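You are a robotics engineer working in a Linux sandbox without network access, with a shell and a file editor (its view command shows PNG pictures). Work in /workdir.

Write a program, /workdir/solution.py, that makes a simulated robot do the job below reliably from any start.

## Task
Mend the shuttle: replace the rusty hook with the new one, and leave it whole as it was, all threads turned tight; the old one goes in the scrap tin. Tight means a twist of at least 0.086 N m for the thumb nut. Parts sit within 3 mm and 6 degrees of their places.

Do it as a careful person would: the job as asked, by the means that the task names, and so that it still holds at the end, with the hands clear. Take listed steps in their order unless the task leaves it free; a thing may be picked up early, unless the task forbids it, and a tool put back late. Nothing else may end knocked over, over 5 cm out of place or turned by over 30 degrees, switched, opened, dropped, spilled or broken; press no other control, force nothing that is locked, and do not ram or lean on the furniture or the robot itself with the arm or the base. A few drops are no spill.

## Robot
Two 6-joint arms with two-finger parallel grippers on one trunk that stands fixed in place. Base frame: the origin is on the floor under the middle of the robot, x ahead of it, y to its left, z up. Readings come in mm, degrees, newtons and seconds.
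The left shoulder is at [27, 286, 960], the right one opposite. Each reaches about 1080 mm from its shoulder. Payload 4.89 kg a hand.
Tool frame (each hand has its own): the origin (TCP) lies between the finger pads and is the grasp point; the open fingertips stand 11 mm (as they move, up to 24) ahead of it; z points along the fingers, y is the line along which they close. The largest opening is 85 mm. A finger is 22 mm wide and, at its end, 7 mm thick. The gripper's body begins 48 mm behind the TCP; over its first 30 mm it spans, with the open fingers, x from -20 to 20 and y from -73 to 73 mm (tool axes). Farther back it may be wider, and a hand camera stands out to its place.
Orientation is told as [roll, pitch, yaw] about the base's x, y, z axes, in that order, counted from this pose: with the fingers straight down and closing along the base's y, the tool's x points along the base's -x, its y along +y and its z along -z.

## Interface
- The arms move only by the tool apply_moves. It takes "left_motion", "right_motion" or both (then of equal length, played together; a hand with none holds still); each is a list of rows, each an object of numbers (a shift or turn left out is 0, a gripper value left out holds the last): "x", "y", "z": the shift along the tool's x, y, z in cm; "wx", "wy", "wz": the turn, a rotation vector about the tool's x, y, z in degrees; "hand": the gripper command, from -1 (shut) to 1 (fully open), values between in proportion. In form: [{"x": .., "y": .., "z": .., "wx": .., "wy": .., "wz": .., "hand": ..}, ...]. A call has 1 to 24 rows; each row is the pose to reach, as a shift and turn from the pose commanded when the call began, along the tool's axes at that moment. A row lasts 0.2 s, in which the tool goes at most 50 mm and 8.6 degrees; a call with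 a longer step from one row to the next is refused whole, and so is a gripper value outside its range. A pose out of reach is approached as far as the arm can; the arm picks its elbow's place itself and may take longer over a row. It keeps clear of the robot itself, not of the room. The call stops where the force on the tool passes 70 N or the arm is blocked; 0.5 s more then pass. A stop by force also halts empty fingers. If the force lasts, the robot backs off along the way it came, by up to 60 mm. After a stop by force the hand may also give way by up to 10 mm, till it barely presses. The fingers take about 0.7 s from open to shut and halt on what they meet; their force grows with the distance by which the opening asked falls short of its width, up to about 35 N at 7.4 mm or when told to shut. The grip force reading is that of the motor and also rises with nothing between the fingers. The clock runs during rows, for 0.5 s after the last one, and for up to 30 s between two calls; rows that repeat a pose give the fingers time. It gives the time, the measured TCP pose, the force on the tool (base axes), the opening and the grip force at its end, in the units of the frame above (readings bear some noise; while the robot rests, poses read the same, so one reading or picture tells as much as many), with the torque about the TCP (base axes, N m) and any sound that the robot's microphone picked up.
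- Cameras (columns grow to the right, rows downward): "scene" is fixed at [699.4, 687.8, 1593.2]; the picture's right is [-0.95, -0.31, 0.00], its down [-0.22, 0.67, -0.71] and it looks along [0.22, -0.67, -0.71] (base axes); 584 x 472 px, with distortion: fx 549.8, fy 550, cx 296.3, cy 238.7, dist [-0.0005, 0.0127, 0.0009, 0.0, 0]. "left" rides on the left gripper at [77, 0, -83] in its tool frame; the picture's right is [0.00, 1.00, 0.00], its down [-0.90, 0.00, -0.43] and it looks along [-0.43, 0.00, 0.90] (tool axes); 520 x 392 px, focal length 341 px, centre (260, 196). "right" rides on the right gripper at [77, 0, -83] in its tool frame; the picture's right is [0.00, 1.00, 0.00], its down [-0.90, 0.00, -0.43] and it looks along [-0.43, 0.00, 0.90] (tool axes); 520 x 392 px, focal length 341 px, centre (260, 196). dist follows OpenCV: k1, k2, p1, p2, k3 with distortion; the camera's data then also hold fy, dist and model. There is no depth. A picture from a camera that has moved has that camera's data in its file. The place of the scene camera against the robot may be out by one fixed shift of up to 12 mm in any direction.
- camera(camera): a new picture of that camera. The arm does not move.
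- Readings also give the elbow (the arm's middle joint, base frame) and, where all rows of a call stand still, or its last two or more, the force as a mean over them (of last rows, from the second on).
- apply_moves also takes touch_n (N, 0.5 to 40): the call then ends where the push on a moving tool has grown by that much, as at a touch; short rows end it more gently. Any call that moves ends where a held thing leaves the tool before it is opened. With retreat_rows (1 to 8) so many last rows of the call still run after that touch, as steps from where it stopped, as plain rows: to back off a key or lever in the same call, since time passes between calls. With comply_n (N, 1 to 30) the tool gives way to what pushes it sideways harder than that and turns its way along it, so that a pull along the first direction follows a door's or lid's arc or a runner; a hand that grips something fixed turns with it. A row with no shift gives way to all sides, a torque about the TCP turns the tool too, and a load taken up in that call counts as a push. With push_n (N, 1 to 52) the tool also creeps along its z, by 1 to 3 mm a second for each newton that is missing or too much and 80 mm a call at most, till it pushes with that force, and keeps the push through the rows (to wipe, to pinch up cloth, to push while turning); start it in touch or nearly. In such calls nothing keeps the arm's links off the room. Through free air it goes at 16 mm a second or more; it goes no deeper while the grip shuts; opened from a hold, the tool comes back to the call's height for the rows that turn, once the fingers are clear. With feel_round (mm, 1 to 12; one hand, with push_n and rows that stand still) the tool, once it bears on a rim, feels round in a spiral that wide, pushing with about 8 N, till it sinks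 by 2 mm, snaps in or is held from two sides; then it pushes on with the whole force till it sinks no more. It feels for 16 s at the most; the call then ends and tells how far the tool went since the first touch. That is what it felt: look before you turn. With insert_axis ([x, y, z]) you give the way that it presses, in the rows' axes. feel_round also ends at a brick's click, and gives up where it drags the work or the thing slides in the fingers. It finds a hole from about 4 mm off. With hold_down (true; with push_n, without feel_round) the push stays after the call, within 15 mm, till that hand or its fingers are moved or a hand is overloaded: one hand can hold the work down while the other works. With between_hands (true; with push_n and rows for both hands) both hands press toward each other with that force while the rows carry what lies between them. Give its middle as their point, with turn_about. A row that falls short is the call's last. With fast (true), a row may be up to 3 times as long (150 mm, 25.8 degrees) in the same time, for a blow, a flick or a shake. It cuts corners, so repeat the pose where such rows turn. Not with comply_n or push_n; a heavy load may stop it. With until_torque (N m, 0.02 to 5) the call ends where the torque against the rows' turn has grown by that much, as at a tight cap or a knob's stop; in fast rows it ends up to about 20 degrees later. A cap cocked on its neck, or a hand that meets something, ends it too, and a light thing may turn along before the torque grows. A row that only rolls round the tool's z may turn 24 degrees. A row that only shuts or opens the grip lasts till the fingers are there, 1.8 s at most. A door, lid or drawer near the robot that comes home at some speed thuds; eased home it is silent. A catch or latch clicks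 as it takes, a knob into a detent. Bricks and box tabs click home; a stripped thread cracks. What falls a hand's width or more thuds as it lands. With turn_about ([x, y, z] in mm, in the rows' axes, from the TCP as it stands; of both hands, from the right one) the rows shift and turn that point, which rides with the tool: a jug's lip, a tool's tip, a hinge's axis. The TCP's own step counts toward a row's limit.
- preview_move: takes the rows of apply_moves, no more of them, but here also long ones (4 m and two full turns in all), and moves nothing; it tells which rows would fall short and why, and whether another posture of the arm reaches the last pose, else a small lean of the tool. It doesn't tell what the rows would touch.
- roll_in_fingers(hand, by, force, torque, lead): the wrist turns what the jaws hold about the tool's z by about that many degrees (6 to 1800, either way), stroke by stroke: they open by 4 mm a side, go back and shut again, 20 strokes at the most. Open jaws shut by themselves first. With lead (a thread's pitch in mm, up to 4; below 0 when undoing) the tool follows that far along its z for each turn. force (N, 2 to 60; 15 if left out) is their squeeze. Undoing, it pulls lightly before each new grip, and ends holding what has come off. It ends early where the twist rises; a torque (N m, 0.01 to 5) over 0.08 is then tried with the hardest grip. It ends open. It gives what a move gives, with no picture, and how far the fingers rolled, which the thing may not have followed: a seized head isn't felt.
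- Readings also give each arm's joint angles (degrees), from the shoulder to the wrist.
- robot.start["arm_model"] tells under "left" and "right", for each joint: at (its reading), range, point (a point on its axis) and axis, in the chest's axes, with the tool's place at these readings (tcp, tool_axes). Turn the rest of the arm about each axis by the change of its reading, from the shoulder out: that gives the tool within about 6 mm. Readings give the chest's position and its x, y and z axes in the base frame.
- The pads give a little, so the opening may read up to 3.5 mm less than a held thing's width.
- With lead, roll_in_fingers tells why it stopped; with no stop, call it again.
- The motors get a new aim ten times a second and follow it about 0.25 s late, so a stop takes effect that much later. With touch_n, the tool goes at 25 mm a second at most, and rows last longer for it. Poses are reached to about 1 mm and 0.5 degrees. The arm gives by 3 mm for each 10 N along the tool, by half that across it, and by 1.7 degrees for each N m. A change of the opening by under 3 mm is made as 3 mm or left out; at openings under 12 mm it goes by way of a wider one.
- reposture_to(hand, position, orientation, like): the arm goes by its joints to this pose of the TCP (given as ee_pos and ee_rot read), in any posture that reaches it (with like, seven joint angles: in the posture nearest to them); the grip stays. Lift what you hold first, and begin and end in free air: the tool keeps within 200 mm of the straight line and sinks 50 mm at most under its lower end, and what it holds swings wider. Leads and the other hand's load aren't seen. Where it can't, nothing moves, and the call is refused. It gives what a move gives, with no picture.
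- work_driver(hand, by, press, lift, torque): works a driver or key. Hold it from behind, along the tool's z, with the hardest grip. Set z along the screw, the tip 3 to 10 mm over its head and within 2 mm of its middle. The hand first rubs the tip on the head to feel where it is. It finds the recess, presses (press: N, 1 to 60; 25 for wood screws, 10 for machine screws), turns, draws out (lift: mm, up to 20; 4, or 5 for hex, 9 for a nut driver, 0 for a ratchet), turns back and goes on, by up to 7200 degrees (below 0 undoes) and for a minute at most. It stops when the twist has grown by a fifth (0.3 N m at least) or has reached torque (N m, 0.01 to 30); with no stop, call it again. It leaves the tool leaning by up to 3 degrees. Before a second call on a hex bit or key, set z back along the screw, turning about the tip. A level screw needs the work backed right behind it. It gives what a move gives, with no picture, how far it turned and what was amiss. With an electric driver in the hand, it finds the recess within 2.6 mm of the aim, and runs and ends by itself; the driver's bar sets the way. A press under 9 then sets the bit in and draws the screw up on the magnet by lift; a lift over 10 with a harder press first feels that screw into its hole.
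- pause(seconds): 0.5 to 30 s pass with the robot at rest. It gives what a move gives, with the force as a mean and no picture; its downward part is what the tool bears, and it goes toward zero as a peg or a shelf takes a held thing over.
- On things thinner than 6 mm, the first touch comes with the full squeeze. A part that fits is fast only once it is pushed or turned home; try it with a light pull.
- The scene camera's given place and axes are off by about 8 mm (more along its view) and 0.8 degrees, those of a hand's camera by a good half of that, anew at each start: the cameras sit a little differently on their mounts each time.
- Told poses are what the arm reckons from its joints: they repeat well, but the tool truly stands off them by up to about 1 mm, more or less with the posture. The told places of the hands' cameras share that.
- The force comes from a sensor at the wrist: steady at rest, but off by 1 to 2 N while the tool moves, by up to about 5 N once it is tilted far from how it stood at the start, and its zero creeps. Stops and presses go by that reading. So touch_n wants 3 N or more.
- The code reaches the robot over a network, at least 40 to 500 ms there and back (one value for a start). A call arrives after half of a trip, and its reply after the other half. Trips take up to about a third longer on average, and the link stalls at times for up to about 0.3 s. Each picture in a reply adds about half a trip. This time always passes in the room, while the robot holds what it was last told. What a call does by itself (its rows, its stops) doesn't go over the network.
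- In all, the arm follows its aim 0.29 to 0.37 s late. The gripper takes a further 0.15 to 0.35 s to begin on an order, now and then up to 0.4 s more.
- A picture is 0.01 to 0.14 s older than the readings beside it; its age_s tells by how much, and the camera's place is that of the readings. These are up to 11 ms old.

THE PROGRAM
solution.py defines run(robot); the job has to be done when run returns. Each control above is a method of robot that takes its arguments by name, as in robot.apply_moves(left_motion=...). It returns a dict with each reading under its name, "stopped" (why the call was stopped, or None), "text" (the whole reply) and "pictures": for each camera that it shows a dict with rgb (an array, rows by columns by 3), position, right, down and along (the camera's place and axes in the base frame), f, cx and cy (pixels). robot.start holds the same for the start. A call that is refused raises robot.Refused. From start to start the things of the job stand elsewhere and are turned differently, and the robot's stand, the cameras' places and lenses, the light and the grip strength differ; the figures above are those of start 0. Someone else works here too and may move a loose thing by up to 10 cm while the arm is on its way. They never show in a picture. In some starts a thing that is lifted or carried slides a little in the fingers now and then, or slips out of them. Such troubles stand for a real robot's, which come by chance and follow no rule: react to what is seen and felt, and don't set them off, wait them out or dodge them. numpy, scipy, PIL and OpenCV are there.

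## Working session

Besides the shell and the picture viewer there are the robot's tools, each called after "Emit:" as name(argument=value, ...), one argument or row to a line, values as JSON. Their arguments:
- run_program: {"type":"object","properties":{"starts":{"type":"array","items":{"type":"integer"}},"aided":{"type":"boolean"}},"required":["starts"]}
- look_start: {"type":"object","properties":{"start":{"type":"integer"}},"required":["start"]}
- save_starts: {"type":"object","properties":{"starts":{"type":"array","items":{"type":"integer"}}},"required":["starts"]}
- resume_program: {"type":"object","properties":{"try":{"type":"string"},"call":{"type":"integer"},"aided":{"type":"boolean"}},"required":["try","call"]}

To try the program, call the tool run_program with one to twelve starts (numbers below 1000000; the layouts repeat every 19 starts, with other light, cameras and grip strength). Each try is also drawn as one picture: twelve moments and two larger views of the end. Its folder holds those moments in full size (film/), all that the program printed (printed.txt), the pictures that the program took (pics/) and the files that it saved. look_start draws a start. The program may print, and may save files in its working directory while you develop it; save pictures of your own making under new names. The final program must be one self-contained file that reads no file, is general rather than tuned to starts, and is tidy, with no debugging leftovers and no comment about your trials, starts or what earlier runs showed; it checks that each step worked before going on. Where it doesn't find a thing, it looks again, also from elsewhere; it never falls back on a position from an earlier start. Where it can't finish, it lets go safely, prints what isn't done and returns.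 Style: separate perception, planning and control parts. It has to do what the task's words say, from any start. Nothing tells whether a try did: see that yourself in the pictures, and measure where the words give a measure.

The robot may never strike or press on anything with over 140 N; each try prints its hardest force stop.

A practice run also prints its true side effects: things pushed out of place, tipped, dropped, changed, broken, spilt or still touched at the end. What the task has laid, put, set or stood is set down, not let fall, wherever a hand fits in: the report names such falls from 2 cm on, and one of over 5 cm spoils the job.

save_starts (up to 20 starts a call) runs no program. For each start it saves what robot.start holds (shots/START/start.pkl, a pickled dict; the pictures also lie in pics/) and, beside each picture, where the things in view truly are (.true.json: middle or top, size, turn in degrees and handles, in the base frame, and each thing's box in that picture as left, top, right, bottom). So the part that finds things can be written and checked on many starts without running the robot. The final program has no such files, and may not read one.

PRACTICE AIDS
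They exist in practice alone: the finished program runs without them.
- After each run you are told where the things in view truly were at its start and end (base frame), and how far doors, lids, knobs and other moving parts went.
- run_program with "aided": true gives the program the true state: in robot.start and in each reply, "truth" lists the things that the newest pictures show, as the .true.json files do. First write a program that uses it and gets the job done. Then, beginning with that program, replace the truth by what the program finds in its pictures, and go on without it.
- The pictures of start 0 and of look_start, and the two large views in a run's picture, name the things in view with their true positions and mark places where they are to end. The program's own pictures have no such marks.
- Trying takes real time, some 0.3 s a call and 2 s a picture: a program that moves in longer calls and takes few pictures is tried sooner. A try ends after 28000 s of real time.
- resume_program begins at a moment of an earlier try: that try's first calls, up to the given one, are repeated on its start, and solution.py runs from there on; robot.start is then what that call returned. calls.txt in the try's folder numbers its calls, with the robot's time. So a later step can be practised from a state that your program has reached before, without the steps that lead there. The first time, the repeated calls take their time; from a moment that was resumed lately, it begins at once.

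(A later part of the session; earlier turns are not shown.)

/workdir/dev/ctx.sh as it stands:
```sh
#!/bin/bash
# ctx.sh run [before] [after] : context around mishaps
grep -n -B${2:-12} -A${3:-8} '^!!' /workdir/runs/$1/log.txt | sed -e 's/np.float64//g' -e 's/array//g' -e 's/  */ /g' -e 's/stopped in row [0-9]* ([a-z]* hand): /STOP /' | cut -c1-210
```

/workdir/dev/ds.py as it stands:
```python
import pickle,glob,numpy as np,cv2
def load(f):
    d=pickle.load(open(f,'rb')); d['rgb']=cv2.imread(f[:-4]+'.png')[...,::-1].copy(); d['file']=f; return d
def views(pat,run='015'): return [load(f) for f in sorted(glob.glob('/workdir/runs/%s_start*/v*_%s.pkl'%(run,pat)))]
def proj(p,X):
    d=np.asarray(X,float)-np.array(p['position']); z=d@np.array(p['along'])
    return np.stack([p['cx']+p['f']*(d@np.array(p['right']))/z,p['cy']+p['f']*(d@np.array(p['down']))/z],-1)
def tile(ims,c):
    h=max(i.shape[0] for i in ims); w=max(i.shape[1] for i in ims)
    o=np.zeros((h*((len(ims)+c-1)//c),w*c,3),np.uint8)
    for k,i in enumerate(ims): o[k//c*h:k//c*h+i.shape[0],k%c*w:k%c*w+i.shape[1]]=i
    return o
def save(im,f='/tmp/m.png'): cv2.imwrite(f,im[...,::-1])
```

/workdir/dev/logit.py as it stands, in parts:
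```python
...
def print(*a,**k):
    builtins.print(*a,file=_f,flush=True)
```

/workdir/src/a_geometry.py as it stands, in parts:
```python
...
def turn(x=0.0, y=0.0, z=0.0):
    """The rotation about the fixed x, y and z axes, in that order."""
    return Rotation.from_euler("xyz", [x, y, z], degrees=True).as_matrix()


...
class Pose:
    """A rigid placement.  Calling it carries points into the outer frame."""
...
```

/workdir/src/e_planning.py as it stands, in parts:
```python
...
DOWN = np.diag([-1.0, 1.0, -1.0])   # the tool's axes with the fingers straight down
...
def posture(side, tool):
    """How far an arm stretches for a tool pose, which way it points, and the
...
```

```bash
cd /workdir; dev/ctx.sh 018_start4 9 16 | grep -v "^[0-9]*- v0" | cut -c1-190
```

```text
180- track_machine [ 845. -150.7 739. ] y0.1 t0[([914.0, -290.0, 807.0], -90.0)] (0.1s)
181- confirm race ring [ 845. -150.6 842. ] y0.0 t0 sc 0.83 | true [845.0, -150.0, 843.0] y0 t0 (0.3s)
182- plan_grasp race ring ('right', ([ 845. , -150.6, 860. ]), ([-0., 0., 79.]), 62.0, (0.3)) (0.0s)
183- c132 620 r [845.4, -150.3, 894.9] [0.2, 0.2, 78.6] w61.9 F[-0.3, -0.1, 0.5] T0.00 
184- c133 623 r [844.9, -150.1, 860.3] [0.0, -0.2, 79.1] w61.9 F[-0.5, 0.3, 0.4] T-0.02 {'touch_n': 5} 
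185- c134 626 r [845.0, -150.1, 860.4] [0.0, -0.2, 79.1] w49.0 F[-0.2, -0.1, 0.6] T-0.01 
186- c135 628 r [845.1, -150.1, 891.2] [0.0, -0.2, 79.1] w38.4 F[-0.1, -0.2, 0.3] T-0.03 {'touch_n': 15} ['STOP the held thing left the tool; the commanded pose is now the measured ']
187- c136 631 r [845.1, -150.1, 891.1] [0.0, -0.2, 79.1] w0.0 F[-0.3, -0.1, 0.2] T-0.03 {'seconds': 1.5} 
188:!! Mishap ("it isn't between the fingers",)
189- c137 632 r [845.0, -150.0, 901.1] [0.0, -0.2, 79.1] w0.0 F[0.1, 0.1, -0.1] T-0.03 
190- c138 634 r [844.9, -150.0, 901.0] [0.0, -0.2, 79.1] w70.7 F[0.1, 0.2, -0.2] T-0.02 
191- c139 636 r [845.7, -150.7, 901.0] [0.0, -0.2, 90.2] w70.7 F[-0.1, 0.1, 0.2] T-0.04 {'touch_n': 6} 
193- track_machine [ 845.2 -150.6 739. ] y-0.2 t0[([914.0, -290.0, 807.0], -90.0)] (0.1s)
194- c141 640 r [844.8, -150.7, 962.7] [-0.1, -0.2, -0.3] w70.7 F[-0.2, 0.4, -0.3] T-0.03 
195- c142 642 r [844.8, -150.7, 962.7] [-0.1, -0.2, -0.3] w85.1 F[-0.3, 0.5, -0.3] T-0.03 
197- discover race ring [ 844.4 -150.9 842. ] y0.7 t0 0.83 | true [845.0, -151.0, 843.0] y1 t0 (4.8s)
198- plan_grasp race ring ('right', ([ 844.4, -150.9, 860. ]), ([-0., -0., 79.]), 62.0, (0.3)) (0.0s)
199- c144 650 r [843.5, -151.0, 901.9] [0.1, 0.0, 79.4] w85.1 F[-0.3, -0.3, 0.8] T0.00 
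200- c145 652 r [843.5, -150.9, 902.0] [0.1, 0.0, 79.4] w62.3 F[-0.3, -0.3, 0.7] T0.00 
201- c146 654 r [844.7, -150.6, 895.5] [0.1, 0.0, 79.4] w62.3 F[-0.1, -0.1, 0.2] T0.00 {'touch_n': 6} 
203- track_machine [ 845.7 -150.7 739. ] y-0.1 t0[([914.0, -290.0, 807.0], -90.0)] (0.1s)
204- confirm race ring [ 845. -151. 842.] y0.8 t0 sc 0.80 | true [845.0, -151.0, 843.0] y1 t0 (0.3s)
--
238- c172 708 r [842.9, -146.6, 905.1] [0.4, 22.1, 90.3] w36.1 F[-0.1, 0.2, 0.5] T0.01 {'touch_n': 6} 
240- confirm rusty hook [ 845. -151.6 845.5] y-0.1 t0 sc 0.78 | true [845.0, -150.0, 841.0] y0 t0 (0.0s)
241- plan_grasp rusty hook ('right', ([ 845. , -148.2, 870.1]), ([-0., 22., 90.]), 35.8, (7.6)) (1.2s)
242- c174 711 r [845.1, -148.4, 904.8] [-0.4, 22.1, 89.5] w36.1 F[-0.2, 0.1, 0.4] T0.00 
243- c175 714 r [845.1, -148.4, 870.5] [0.0, 21.8, 90.2] w36.1 F[-0.5, 0.4, 0.2] T0.03 {'touch_n': 5} 
244- c176 715 r [845.2, -148.4, 870.5] [0.0, 21.8, 90.2] w22.8 F[-0.5, 0.6, -0.1] T0.05 
245- c177 718 r [845.2, -148.3, 901.0] [0.0, 21.8, 90.2] w22.8 F[-0.4, 0.3, 0.1] T0.00 {'touch_n': 15} 
246- c178 720 r [841.1, -114.3, 900.5] [-0.4, 21.8, 68.0] w22.8 F[0.0, 0.0, 0.1] T-0.01 ['right hand out of reach, approached as far as the arm can: row 5 (row 5: joint 3 at its end (1 is at
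247:!! Mishap ('the hand met something on its way',)
248- c179 723 r [691.9, -20.3, 897.9] [-0.1, 21.9, 89.8] w22.8 F[-0.2, 0.4, 0.2] T0.02 
249- c180 725 r [691.7, -19.5, 799.9] [-0.1, 21.9, 89.8] w22.8 F[-0.1, 0.2, 0.3] T0.00 
250- c181 727 r [692.5, -86.3, 800.0] [0.3, 22.2, 90.0] w22.8 F[-0.4, 0.6, 0.1] T0.02 
252- measure_hold rusty hook [-6.3 0. 24.4] -> [-6.6 -0. 24.3] world [692.4 -89.3 775. ] y-0.1 t0 | true [692.0, -88.0, 771.0] y0 t1 (0.0s)
253- c183 731 r [691.9, -87.1, 776.5] [-0.1, 21.9, 89.9] w22.8 F[0.3, 0.5, 1.2] T-0.01 {'touch_n': 4} 
254- c184 734 r [692.4, -87.7, 776.3] [-0.1, 21.8, 89.8] w22.8 F[-0.3, 2.5, 6.3] T-0.04 {'push_n': 8} 
255- c185 736 r [692.5, -87.7, 776.3] [-0.1, 21.8, 89.8] w35.0 F[0.2, 0.5, 0.1] T0.00 
256- c186 738 r [692.1, -89.1, 807.9] [0.0, 21.8, 89.8] w35.0 F[0.1, 0.2, 0.0] T0.02 
258- confirm rusty hook [692.3 -90.3 746.5] y-0.1 t0 sc 0.73 | true [692.0, -90.0, 747.0] y0 t0 (0.0s)
259- c188 740 r [692.3, -89.2, 909.3] [-0.1, 21.8, 89.8] w35.0 F[0.2, 0.7, 0.6] T0.00 
260- c189 743 r [845.3, -149.1, 909.2] [0.1, 0.0, 90.1] w35.0 F[-0.1, 0.7, 0.5] T-0.02 
261- c190 744 r [845.1, -149.0, 909.1] [0.1, 0.0, 90.1] w69.9 F[0.2, 0.6, 0.1] T-0.02 
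262- c191 746 r [845.3, -150.0, 901.3] [0.1, 0.0, 90.1] w69.9 F[0.1, 1.1, 0.8] T0.00 {'touch_n': 6} 
--
450- c337 1231 r [845.0, -112.4, 874.2] [0.1, 0.2, 82.2] w17.9 F[0.2, 0.5, 0.5] T0.14 
451- c338 1232 r [845.0, -112.4, 874.2] [0.1, 0.2, 78.2] w17.9 F[-0.8, 0.5, 1.2] T0.15 
452- c339 1234 r [845.0, -112.4, 874.2] [0.1, 0.1, 74.1] w17.9 F[-0.4, 0.7, -0.5] T0.12 
453- c340 1235 r [845.0, -112.4, 874.2] [0.1, 0.2, 70.1] w17.5 F[-0.8, 0.7, 0.5] T0.07 
454- c341 1236 r [844.9, -112.4, 874.2] [0.1, 0.2, 66.0] w17.5 F[0.6, 1.4, 0.0] T0.02 
455- c342 1237 r [844.9, -112.4, 874.2] [0.1, 0.1, 61.8] w17.1 F[0.2, 1.0, 0.3] T-0.03 
456- c343 1238 r [844.9, -112.4, 874.2] [0.1, 0.1, 57.9] w16.7 F[-0.2, 0.6, 0.3] T0.12 
457- c344 1239 r [844.7, -112.4, 874.3] [0.1, 0.2, 54.4] w16.7 F[-0.5, 0.7, 0.5] T0.28 
458- c345 1241 r [844.7, -112.4, 874.3] [0.1, 0.1, 53.7] w28.1 F[-0.5, 0.9, 0.5] T-0.01 
459:!! Mishap ("it doesn't turn tight",)
460- c346 1242 r [844.7, -112.4, 874.3] [0.1, 0.1, 53.8] w36.1 F[-0.1, 1.0, 0.4] T-0.01 
461- c347 1244 r [845.0, -112.3, 907.2] [0.1, 0.1, 53.8] w36.1 F[0.0, 1.1, 0.2] T-0.01 
462- c348 1246 r [844.7, -151.5, 906.2] [0.0, -0.2, 89.7] w36.1 F[-0.1, 1.3, 0.2] T0.00 
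463- c349 1248 r [844.7, -151.4, 906.3] [0.0, -0.2, 89.7] w69.9 F[-0.1, 0.9, 0.4] T0.00 
464- c350 1249 r [845.7, -150.8, 900.9] [-0.3, 0.2, 89.7] w69.9 F[0.0, 1.2, 0.4] T0.01 {'touch_n': 6} 
466- track_machine [ 845.1 -151. 739. ] y-0.2 t0[([914.0, -290.0, 807.0], -90.0)] (0.1s)
467- c352 1253 r [844.5, -111.7, 947.6] [-0.1, 0.1, -0.1] w69.9 F[0.0, 0.8, -0.1] T0.01 
468- c353 1255 r [844.5, -111.8, 947.6] [-0.1, 0.1, 0.0] w84.7 F[-0.3, 0.8, 0.0] T0.00 
470- discover outer thumb nut [ 844.6 -112.4 852. ] y22.4 t0 0.72 | true [845.0, -112.0, 853.0] y-10 t0 (0.3s)
471- plan_grasp outer thumb nut ('right', ([ 844.6, -112.4, 871.3]), ([-0., 0., 90.]), 29.8, (0.3)) (0.0s)
472- c355 1259 r [844.6, -112.5, 907.2] [-0.1, -0.1, 89.9] w84.7 F[0.2, 1.3, 0.5] T0.04 
473- c356 1261 r [844.5, -112.5, 907.2] [-0.1, -0.1, 89.9] w29.6 F[0.6, 0.9, 0.0] T0.04 
475- track_machine [ 845. -151.3 739. ] y-0.5 t0[([914.0, -290.0, 807.0], -90.0)] (0.2s)
--
563- plan_grasp bobbin ('right', ([ 692.3, -341.5, 764.3]), ([ 0., -0., 98.]), 31.6, (0.6)) (0.0s)
564- c426 1888 r [691.7, -341.3, 798.6] [-0.1, 0.0, 97.4] w31.9 F[-0.6, 1.3, 0.6] T0.00 
565- c427 1891 r [692.5, -341.6, 764.4] [0.0, 0.0, 97.9] w31.5 F[-0.5, 1.4, 0.9] T0.00 {'touch_n': 5} 
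566- c428 1893 r [692.5, -341.5, 764.4] [0.0, 0.0, 97.9] w18.6 F[-0.6, 1.3, 0.9] T0.00 
567- c429 1895 r [693.0, -342.1, 792.7] [-0.1, 0.0, 97.9] w18.6 F[-0.3, 1.4, -0.2] T-0.02 {'touch_n': 15} 
568- c430 1900 r [691.9, -20.7, 792.1] [0.3, -0.3, 97.9] w18.6 F[-0.1, 1.0, -0.2] T0.01 
569- c431 1903 r [845.6, -35.9, 792.7] [-0.2, -0.1, 89.8] w18.6 F[-0.9, 1.0, 0.5] T0.01 
570- c432 1905 r [845.9, -35.9, 894.3] [0.1, 0.3, 89.8] w0.0 F[-1.1, 1.2, -0.1] T-0.02 ['heard: thud', 'STOP the held thing left the tool; the commanded pose is now the measured ']
571- c433 1907 r [846.0, -35.9, 894.2] [0.1, 0.3, 89.8] w0.0 F[-0.6, 1.2, 0.0] T0.00 {'seconds': 1.5} 
572:!! Mishap ("it isn't between the fingers",)
573- c434 1908 r [846.0, -35.6, 907.6] [0.1, 0.3, 89.8] w0.0 F[-0.3, 1.1, -0.1] T0.01 
574- c435 1912 r [846.0, -36.3, 965.6] [-0.1, -0.1, -0.2] w0.0 F[-0.3, 1.2, 0.0] T0.00 
575- c436 1914 r [846.1, -36.3, 965.6] [-0.1, -0.1, -0.2] w84.7 F[-0.5, 1.2, 0.2] T-0.01 
577- discover bobbin [859.1 -29.9 745. ] y22.3 t0 0.68 | true [861.0, -30.0, 746.0] y22 t0 (0.8s)
578- c438 1917 r [858.5, -30.1, 894.9] [-0.1, 0.0, -0.2] w84.7 F[-0.5, 1.4, 0.8] T0.02 
579- c439 1920 r [859.5, -29.4, 844.2] [0.3, 0.2, -0.2] w84.7 F[-0.4, 0.9, 0.6] T0.01 {'touch_n': 6} 
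581- discover bobbin [860.3 -29.6 745. ] y22.3 t0 0.70 | true [861.0, -30.0, 746.0] y22 t0 (0.8s)
582- plan_grasp bobbin ('right', ([860.3, -29.6, 764.3]), ([ -0., -0., -135.]), 31.6, (7.0)) (0.1s)
583- c441 1923 r [859.6, -29.3, 907.3] [0.3, 0.2, -0.2] w84.7 F[-0.5, 1.4, -0.1] T0.00 
584- c442 1928 r [859.4, -29.6, 907.7] [0.1, 0.0, -135.0] w84.7 F[-0.3, 1.1, 0.3] T0.00 
585- c443 1930 r [859.4, -29.6, 907.7] [0.1, 0.0, -135.0] w31.9 F[-0.7, 1.3, 0.4] T0.00 
586- c444 1935 r [860.6, -29.2, 799.0] [0.1, 0.0, -135.0] w31.9 F[-0.6, 1.4, 0.7] T0.02 {'touch_n': 6} 
588- confirm bobbin [861.2 -29.2 745. ] y22.3 t0 sc 0.69 | true [861.0, -30.0, 746.0] y22 t0 (0.0s)
```

```bash
cd /workdir; sed -n '/== cover seat_landing/,$p' runs/018_start15/log.txt | sed -e 's/np.float64//g' -e 's/array//g' -e 's/  */ /g' -e 's/stopped in row [0-9]* ([a-z]* hand): /STOP /' | cut -c1-190
```

```text
== cover seat_landing
 plan_grasp cover ('right', ([ 692.7, -479.4, 777.8]), ([ 0., -0., 90.]), 71.0, (0.3)) (0.0s)
 c349 1267 r [692.5, -480.8, 899.4] [0.0, -0.2, 90.3] w70.4 F[0.0, 0.1, -0.4] T-0.01 
 c350 1272 r [693.2, -478.7, 813.2] [-0.3, 0.2, 89.8] w70.4 F[0.2, 0.2, 0.2] T0.03 {'touch_n': 6} 
 v060 approach c351
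 confirm cover [ 692.8 -479.3 758.6] y0.1 t0 sc 0.80 | true [693.0, -481.0, 760.0] y0 t0 (0.2s)
 plan_grasp cover ('right', ([ 692.8, -479.3, 777.8]), ([ 0., -0., 90.]), 71.0, (0.3)) (0.0s)
 c352 1273 r [692.6, -479.5, 813.3] [0.1, -0.2, 90.3] w70.4 F[0.4, 0.1, 0.3] T0.02 
 c353 1276 r [692.4, -479.4, 776.8] [0.1, -0.2, 90.3] w70.4 F[-0.3, 0.1, -0.1] T0.01 {'touch_n': 5} 
 c354 1278 r [692.6, -479.3, 777.0] [0.3, 0.1, 90.3] w58.0 F[-0.7, 0.1, -0.3] T0.00 
 c355 1280 r [692.8, -479.6, 805.6] [0.3, 0.1, 90.3] w58.0 F[-0.1, 0.4, -0.9] T0.00 {'touch_n': 40} 
 c356 1285 r [691.9, -56.7, 804.8] [0.1, -0.1, 90.3] w58.0 F[-0.1, -0.2, -1.0] T0.02 
 c357 1287 r [692.3, -19.5, 805.0] [0.4, 0.3, 90.3] w58.0 F[0.0, -0.9, -1.2] T0.00 
 c358 1288 r [691.8, -19.6, 896.7] [0.4, 0.3, 90.3] w58.0 F[-0.4, 0.1, -1.4] T0.00 
 c359 1291 r [843.8, -34.5, 897.2] [-0.3, 0.1, 89.8] w58.0 F[0.0, -0.3, -1.0] T0.00 
 c360 1292 r [845.2, -34.4, 912.0] [0.1, -0.3, 89.8] w58.0 F[-0.5, 0.4, -1.6] T-0.01 
 c361 1294 r [844.4, -144.1, 915.0] [-0.1, -1.0, 90.1] w58.0 F[-1.4, 12.9, 2.7] T-0.11 
 v061 carry c362
 measure_hold cover [-0. -0. 18.2] -> None world None | true [844.0, -141.0, 888.0] y0 t11 (0.2s)
!! Mishap ('it sits askew in the fingers',)
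 c363 1297 r [845.1, -39.2, 907.2] [-0.1, 0.1, 90.1] w58.0 F[-0.5, -0.6, -1.1] T0.03 
 c364 1298 r [845.1, -33.9, 907.0] [0.0, -0.8, 90.1] w58.0 F[0.0, 0.3, -1.0] T0.03 
 c365 1300 r [691.8, -145.5, 906.9] [-0.1, 0.0, 90.1] w58.0 F[0.0, 0.2, -0.9] T0.02 
 c366 1302 r [691.6, -143.4, 804.5] [-0.1, 0.0, 90.1] w58.0 F[-0.3, 0.2, -0.6] T0.04 
 c367 1307 r [691.6, -479.8, 803.7] [0.2, -0.3, 90.1] w58.0 F[0.4, 0.7, -0.8] T0.02 
 v062 carry c368
 measure_hold cover [-0. -0. 18.2] -> [-0.3 0.1 32.8] world [ 691.4 -479.3 770.9] y0.2 t0 | true [692.0, -480.0, 772.0] y0 t1 (0.2s)
 c369 1310 r [692.6, -478.9, 791.8] [0.1, -0.1, 90.1] w58.0 F[-0.1, 0.0, -0.1] T0.02 {'touch_n': 4} 
 c370 1311 r [692.6, -478.9, 791.9] [0.1, -0.1, 90.1] w70.0 F[-0.2, -0.4, 0.0] T0.02 
 c371 1312 r [692.3, -478.9, 827.3] [0.1, -0.1, 90.1] w70.0 F[-0.1, 0.5, -0.8] T0.02 
 v063 set_down c372
 confirm cover [ 692.7 -478.6 758.8] y0.2 t0 sc 0.78 | true [693.0, -480.0, 760.0] y0 t0 (0.2s)
 plan_grasp cover ('right', ([ 692.7, -478.6, 778. ]), ([ 0., -0., 90.]), 71.0, (0.3)) (0.0s)
 c373 1314 r [691.8, -478.7, 812.9] [0.1, -0.1, 90.1] w70.0 F[0.1, 0.2, -0.1] T0.04 {'touch_n': 6} 
 v064 approach c374
 confirm cover [ 692.1 -478.5 758.8] y0.1 t0 sc 0.78 | true [693.0, -480.0, 760.0] y0 t0 (0.2s)
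 plan_grasp cover ('right', ([ 692.1, -478.5, 778. ]), ([ 0., -0., 90.]), 71.0, (0.3)) (0.0s)
 c375 1316 r [692.8, -478.0, 813.1] [-0.3, 0.3, 90.1] w70.0 F[0.0, 0.3, -0.2] T0.05 
 c376 1318 r [691.7, -479.1, 777.6] [0.1, -0.1, 90.1] w70.0 F[-0.1, 0.2, 0.0] T0.03 {'touch_n': 5} 
 c377 1320 r [691.8, -479.0, 777.8] [0.1, -0.1, 90.1] w58.0 F[0.1, 0.2, 0.0] T0.03 
 c378 1323 r [691.7, -478.8, 805.9] [0.1, -0.1, 90.1] w58.0 F[0.0, 0.3, -1.0] T0.00 {'touch_n': 40} 
 c379 1328 r [691.9, -39.8, 805.2] [0.1, 0.0, 90.1] w58.0 F[-0.5, 0.1, -1.0] T0.01 
 c380 1329 r [691.9, -18.5, 805.8] [0.1, 0.0, 90.1] w58.0 F[-0.3, 0.4, -0.8] T0.00 
 c381 1331 r [691.8, -20.2, 897.5] [0.1, 0.0, 90.1] w58.0 F[-0.4, 0.1, -1.1] T0.02 
 c382 1333 r [844.5, -34.1, 897.1] [-0.1, -0.4, 90.1] w58.0 F[-0.6, 0.4, -0.9] T0.02 
 c383 1334 r [844.9, -34.2, 913.0] [0.2, 0.0, 90.1] w58.0 F[-0.3, -0.1, -1.1] T0.01 
 c384 1336 r [844.3, -149.5, 912.3] [-0.1, 0.2, 89.6] w58.0 F[0.2, 1.0, -0.6] T0.02 
 v065 carry c385
 measure_hold cover [-0.6 -0. 18.8] -> [-0.3 0.1 19.2] world [ 844.3 -149.3 893.1] y-0.3 t0 | true [845.0, -150.0, 895.0] y0 t0 (0.2s)
 c386 1338 r [844.2, -149.6, 905.0] [-0.1, 0.2, 90.1] w58.0 F[-0.2, 0.2, -0.6] T0.03 {'touch_n': 5} 
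 sink to [ 844.7 -149.5 869. ] y89.9 t180
 c387 1341 r [844.5, -149.3, 895.5] [0.0, 1.2, 89.9] w58.0 F[-1.3, 0.2, 4.9] T-0.02 {'push_n': 5, 'comply_n': 2} 
 c388 1345 r [844.8, -149.3, 895.5] [0.0, 1.2, 89.9] w58.0 F[-1.5, 0.1, 5.0] T-0.03 {'push_n': 5, 'comply_n': 2} 
 c389 1362 r [844.3, -149.1, 893.9] [-0.3, 1.5, 89.8] w58.0 F[2.2, 4.6, 8.2] T0.14 {'push_n': 8, 'feel_round': 3} ['the right tool went since the first touch: [-0.5, -0.1, -1.4]']
 sunk False [-0.4 0.4 24.9]
 c390 1364 r [843.6, -151.0, 908.2] [0.1, 1.2, 91.0] w58.0 F[-0.3, 0.2, -1.3] T0.03 {'touch_n': 40} 
 c391 1365 r [843.9, -148.8, 912.9] [0.1, 1.2, 89.8] w58.0 F[0.0, 0.1, -1.2] T0.01 {'touch_n': 30, 'comply_n': 3} 
 v066 carry c392
 measure_hold cover [-0.3 0.1 19.2] -> [-0.2 0.1 18.8] world [ 843.8 -149. 894.1] y0.1 t1 | true [844.0, -150.0, 895.0] y0 t2 (0.2s)
 c393 1366 r [845.1, -149.9, 905.1] [-0.3, 0.0, 89.8] w58.0 F[-0.3, 0.2, -0.3] T0.01 {'touch_n': 5} 
 sink to [ 844.8 -149.5 868.7] y89.7 t180
 c394 1370 r [845.1, -149.4, 894.4] [-0.5, 1.1, 89.7] w58.0 F[-0.9, 0.8, 3.5] T-0.01 {'push_n': 5, 'comply_n': 2} 
 c395 1374 r [845.6, -149.3, 894.2] [-0.2, 1.3, 89.5] w58.0 F[-1.3, 0.5, 5.1] T-0.06 {'push_n': 5, 'comply_n': 2} 
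 c396 1390 r [845.1, -150.0, 892.9] [-0.2, 1.4, 92.6] w58.0 F[1.8, 4.3, 8.2] T0.09 {'push_n': 8, 'feel_round': 3} ['the right tool went since the first touch: [-0.5, -0.6, -1.2]']
 sunk False [ 0.3 -0.5 24.2]
!! Mishap ("it doesn't go into its seat",)
 c397 1392 r [844.5, -151.3, 907.5] [0.1, 0.9, 92.5] w58.0 F[0.1, 0.1, -1.3] T0.01 {'touch_n': 40} 
 c398 1394 r [844.8, -150.0, 913.0] [-0.3, 1.3, 92.5] w58.0 F[0.0, 0.1, -1.3] T0.00 {'touch_n': 30, 'comply_n': 3} 
 c399 1396 r [844.6, -33.9, 912.4] [-0.3, 1.3, 92.5] w58.0 F[-0.1, 0.1, -0.7] T0.01 
 c400 1397 r [844.8, -35.0, 896.8] [0.1, 1.7, 93.0] w58.0 F[-0.2, 0.5, -0.6] T0.01 
 c401 1399 r [691.4, -18.3, 896.7] [0.0, 0.2, 89.5] w58.0 F[0.1, 0.4, -0.8] T0.05 
 c402 1401 r [692.3, -19.1, 805.4] [-0.3, -0.2, 89.5] w58.0 F[0.0, 0.0, -0.4] T0.04 
 c403 1406 r [693.6, -440.4, 805.6] [0.0, 0.0, 90.0] w58.0 F[-0.3, 0.5, -1.2] T0.02 
 c404 1408 r [691.6, -479.7, 806.5] [0.0, 0.0, 89.5] w58.0 F[0.1, 0.3, -0.8] T0.02 
 v067 carry c405
 measure_hold cover [-0.2 0.1 18.8] -> [ 0. 0.2 18.6] world [ 691.4 -479.7 787.9] y0.2 t0 | true [692.0, -481.0, 789.0] y-1 t3 (0.2s)
 c406 1412 r [692.1, -480.0, 779.9] [0.0, -0.1, 89.5] w58.0 F[0.1, 0.5, 0.9] T0.00 {'touch_n': 4} 
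 c407 1413 r [692.1, -480.0, 779.9] [0.0, -0.1, 89.5] w70.0 F[0.1, 0.7, -0.2] T0.01 
 c408 1415 r [692.1, -479.8, 814.5] [0.0, -0.1, 89.5] w70.0 F[0.2, 0.0, -0.7] T0.00 
 v068 set_down c409
 confirm cover [ 692.1 -479.8 758.8] y-0.5 t0 sc 0.78 | true [692.0, -481.0, 760.0] y-1 t0 (0.2s)
 c410 1417 r [691.7, -479.6, 900.2] [0.0, -0.1, 89.5] w70.0 F[-0.2, 0.5, -0.5] T0.01 
 c411 1420 r [844.3, -148.5, 899.1] [0.2, 0.2, 89.9] w70.0 F[-0.2, 0.1, -0.1] T0.02 
 c412 1421 r [845.1, -149.6, 901.2] [-0.2, -0.2, 89.9] w70.0 F[-0.4, 0.1, -0.1] T0.01 {'touch_n': 6} 
 v069 look_at_shuttle c413
 track_machine None[([919.0, -308.0, 807.0], -88.0)] (0.2s)
 c414 1425 r [600.2, -121.3, 1080.1] [-0.1, -0.1, 0.5] w70.0 F[0.3, 0.4, 0.0] T0.03 
 c415 1426 r [600.3, -121.3, 1079.9] [-0.1, -0.1, 0.5] w84.8 F[-0.2, 0.3, -0.5] T0.03 
 v070 look_at_shuttle c416
 find_machine None (2.3s)
 c417 1432 r [843.6, -150.2, 900.2] [0.3, 0.1, 89.7] w84.8 F[-0.1, 0.4, -0.3] T0.03 
 c418 1433 r [843.6, -150.1, 900.3] [0.3, 0.1, 89.7] w70.0 F[-0.2, 0.5, -0.3] T0.02 
 v071 look_at_shuttle c419
 track_machine None[([919.0, -308.0, 807.0], -88.0)] (0.2s)
 c420 1436 r [639.7, -300.2, 1079.0] [0.2, -0.3, 0.1] w70.0 F[0.1, 0.8, 0.2] T-0.02 
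 c421 1438 r [639.8, -300.1, 1079.0] [0.2, -0.3, 0.1] w84.8 F[0.0, 0.8, 0.2] T-0.01 
 v072 look_at_shuttle c422
 find_machine [ 844.8 -169.4 739. ] y2.4 t0 (2.8s)
 c423 1444 r [844.8, -170.2, 900.4] [0.1, 0.0, 92.5] w84.8 F[-0.4, 0.3, 0.2] T0.02 
 c424 1445 r [844.7, -170.3, 900.4] [0.1, 0.0, 92.5] w70.0 F[-0.5, 0.4, 0.1] T0.00 
 v073 look_at_shuttle c425
 track_machine [ 844. -169.3 738.8] y2.3 t0[([919.0, -308.0, 807.0], -88.0)] (0.2s)
 plan_grasp cover ('right', ([ 692.1, -479.8, 778. ]), ([ 0., -0., 89.]), 71.0, (0.1)) (0.0s)
 c426 1448 r [691.1, -479.3, 900.7] [0.1, 0.1, 89.3] w70.0 F[-0.3, 0.2, 0.0] T0.01 
 c427 1453 r [692.1, -480.4, 813.4] [0.0, 0.1, 89.3] w70.0 F[-0.4, -0.2, 0.0] T0.04 {'touch_n': 6} 
 v074 approach c428
 confirm cover [ 691.9 -480.1 758.8] y-0.5 t0 sc 0.79 | true [692.0, -481.0, 760.0] y-1 t0 (0.2s)
 plan_grasp cover ('right', ([ 691.9, -480.1, 778. ]), ([ 0., -0., 89.]), 71.0, (0.1)) (0.0s)
 c429 1454 r [692.2, -480.3, 812.5] [0.0, 0.1, 89.8] w70.0 F[-0.3, -0.1, -0.1] T0.01 
 c430 1457 r [692.7, -479.2, 778.2] [0.1, 0.1, 89.3] w70.0 F[0.5, 0.4, 0.1] T0.01 {'touch_n': 5} 
 c431 1459 r [692.0, -479.6, 778.7] [-0.1, -0.1, 89.3] w58.0 F[0.1, 0.3, 0.0] T0.03 
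 c432 1461 r [691.9, -479.7, 805.9] [-0.1, -0.1, 89.3] w58.0 F[0.2, 0.0, -1.2] T0.02 {'touch_n': 40} 
 c433 1466 r [685.2, -45.3, 807.0] [0.0, -0.1, 89.4] w58.0 F[0.0, -0.1, -0.4] T0.02 
 c434 1468 r [686.2, -45.6, 898.1] [0.0, -0.1, 89.3] w58.0 F[-0.3, 0.1, -0.4] T0.00 
 c435 1471 r [838.9, -55.3, 898.6] [-0.3, -0.1, 92.2] w58.0 F[-0.2, 0.3, -0.5] T0.03 
 c436 1472 r [840.0, -54.3, 913.7] [0.0, 0.2, 92.2] w58.0 F[-0.3, 0.0, -0.7] T0.01 
 c437 1474 r [844.0, -168.5, 912.3] [0.0, 0.1, 92.6] w58.0 F[-0.1, 0.5, -0.5] T0.02 
 v075 carry c438
 measure_hold cover [ 0.9 0. 19.4] -> [ 1. 0.1 19.8] world [ 844. -169.6 892.5] y2.7 t0 | true [844.0, -171.0, 894.0] y3 t0 (0.2s)
 c439 1475 r [844.3, -168.1, 905.0] [0.1, 0.0, 92.2] w58.0 F[-0.1, 0.3, 0.0] T0.02 {'touch_n': 5} 
 sink to [ 844. -168.3 869.6] y92.2 t180
 c440 1479 r [844.2, -168.3, 877.0] [0.1, 0.0, 92.1] w58.0 F[-0.1, 0.2, -0.3] T0.01 {'push_n': 5, 'comply_n': 2} 
 c441 1482 r [844.3, -168.2, 869.7] [0.0, 0.0, 92.1] w58.0 F[-0.5, 0.0, 4.1] T0.01 {'push_n': 5, 'comply_n': 2} 
 sunk True [0.3 0.1 0.1]
 c442 1484 r [844.3, -168.3, 869.7] [0.0, 0.0, 92.1] w70.0 F[0.2, 0.3, 0.2] T0.01 
 c443 1486 r [843.6, -169.3, 902.7] [0.0, 0.0, 92.1] w70.0 F[-0.2, 0.2, -0.5] T0.01 
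 c444 1487 r [843.5, -169.0, 902.7] [0.2, -0.2, 92.2] w0.0 F[-0.1, -0.2, -0.1] T0.02 
 c445 1489 r [844.1, -169.4, 893.8] [0.2, -0.2, 92.2] w0.0 F[-0.3, 0.1, 1.0] T0.03 {'touch_n': 4} 
 c446 1492 r [844.2, -169.3, 893.3] [0.0, -0.1, 92.2] w0.0 F[-3.3, -0.7, 14.3] T0.03 {'push_n': 14} 
 c447 1494 r [843.8, -169.5, 892.2] [0.0, -0.1, 92.2] w0.0 F[-6.7, -1.3, 20.2] T0.05 {'push_n': 21} ['heard: snap']
 c448 1496 r [843.7, -169.2, 892.9] [0.2, -0.1, 92.2] w12.0 F[-0.2, 0.2, 1.0] T0.04 
 c449 1498 r [844.0, -169.0, 892.8] [0.2, -0.1, 92.1] w12.0 F[-0.5, 0.0, 2.5] T0.04 
 c450 1498 r [844.0, -169.4, 899.8] [0.2, -0.2, 92.2] w12.0 F[-0.3, 0.4, -0.2] T0.01 
 c451 1500 r [843.9, -169.5, 900.3] [0.2, -0.2, 92.1] w70.0 F[-0.1, 0.5, -0.2] T0.01 
 v076 look_at_shuttle c452
 track_machine [ 843.8 -169.6 738.8] y2.2 t0[([919.0, -308.0, 807.0], -88.0)] (0.2s)
 confirm cover [ 843.8 -169.5 848.7] y2.2 t0 sc 0.79 | true [844.0, -170.0, 850.0] y2 t0 (0.4s)
 c453 1502 r [843.9, -169.2, 904.6] [0.2, -0.2, 92.1] w70.0 F[0.1, 0.6, -0.5] T0.02 
 c454 1506 r [500.5, -381.3, 1089.0] [0.0, -0.3, 0.3] w70.0 F[0.2, 0.0, -0.4] T0.01 
 c455 1507 r [500.7, -381.5, 1089.0] [0.0, -0.3, 0.3] w85.3 F[0.0, 0.2, -0.4] T0.02 
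 c456 1508 r [499.9, -379.2, 1089.6] [-0.4, 0.0, -0.2] w85.3 F[0.0, 0.1, -0.4] T0.03 {'touch_n': 6} 
END
```

```bash
cd /workdir; export OMP_NUM_THREADS=1; python - <<'E'
exec(open('/workdir/dev/lib.py').read())
for p,r in (([793.8,-36.2,857.6],[-0.1,21.6,56.5]),([791.5,-37.2,882.3],[-0.8,21.5,56.4]),([841.1,-114.3,900.5],[-0.4,21.8,68.0]),([845.2,-148.3,901.0],[0,21.8,90.2]),([793.7, -34.9, 901.0],[0.2, 22.0, 89.9])):
    print(posture('right',Pose(p,turn(*r)@DOWN)))
E
grep -h "out of reach" runs/018_start*/log.txt | cut -c1-250 | head; cat dev/kin.py | head -60
```

```text
(np.float64(816.4350942378036), np.float64(21.857826456998534), array([-0.1, 21.6, 56.5]))
(np.float64(817.0683549868329), np.float64(21.98672279767969), array([-0.8, 21.5, 56.4]))
(np.float64(816.8108092682423), np.float64(17.05624056167746), array([-0.4, 21.8, 68. ]))
(np.float64(774.6376240824314), np.float64(15.813461753815618), array([ 0. , 21.8, 90.2]))
(np.float64(787.6987325720117), np.float64(24.118657975658806), array([ 0.2, 22. , 89.9]))
      c178 720 r [841.1, -114.3, 900.5] [-0.4, 21.8, 68.0] w22.8 F[0.0, 0.0, 0.1] T-0.01  ['right hand out of reach, approached as far as the arm can: row 5 (row 5: joint 3 at its end (1 is at']
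      c157 669 r [793.8, -36.2, 857.6] [-0.1, 21.6, 56.5] w22.8 F[0.8, -0.9, -0.3] T-0.06  ['right hand out of reach, approached as far as the arm can: row 8 (row 8: joint 3 at its end (1 is at']
      c158 671 r [791.8, -37.3, 876.0] [-0.2, 21.4, 56.6] w22.8 F[1.3, -1.0, -0.2] T-0.09 {'touch_n': 15} ['right hand out of reach, approached as far as the arm can: row 6 (row 6: joint 3 at its end (1 is at']
      c159 673 r [791.5, -37.2, 882.3] [-0.8, 21.5, 56.4] w22.8 F[1.5, -0.9, -0.7] T-0.09 {'touch_n': 30, 'comply_n': 3} ['right hand out of reach, approached as far as the arm can: row 3 (row 3: joint 3 at its end (1 is at']
      c161 676 r [790.3, -37.8, 889.2] [-0.8, 21.4, 56.4] w34.9 F[0.9, -0.6, -0.1] T-0.07  ['right hand out of reach, approached as far as the arm can: row 1 (row 1: joint 3 at its end (1 is at']
from base import *
def stretch(hand,P,R):
    sg=1 if hand=='left' else -1
    B=np.array([60,420*sg,960.]); z=R[:,2]
    W=np.array(P)-242*z-B
    rho=np.hypot(*W[:2]); az=np.arctan2(W[1],W[0])+sg*np.arcsin(134/rho)
    u=np.array([np.cos(az),np.sin(az),0]); n=sg*np.array([u[1],-u[0],0])
    a=np.cross(n,z); a/=np.linalg.norm(a)
    if a@u<0 and abs(z[2])>0.3: a=-a
    return np.linalg.norm(W-134*n-100*a)
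if __name__=='__main__':
    for P,r in [([969.6,195.7,968.6],[-0.2,-10.8,0.1]),([927.7,117.4,977.8],[-0.4,-7.6,0.2]),([876.2,18.0,942.6],[0,-3.6,0.2]),([941.7,227.3,919.9],[-0.3,-0.5,-1.2]),([947.4,235.4,900.1],[0,0,0]),([1081.4,137.3,1000.0],[-0.3,-49.6,0.2]),([536.2,163.3,1115.8],[0,0,0])]:
        print(stretch('left',P,rot_of(r)))
    print(np.linalg.norm([469.6-60,310.8-420,397.8]))
    for P in ([845,-50,930],[845,-50,1000],[845,-12,930],[845,50,930],[875,-50,890],[802,89,930]): print(P,stretch('right',P,R0))
```

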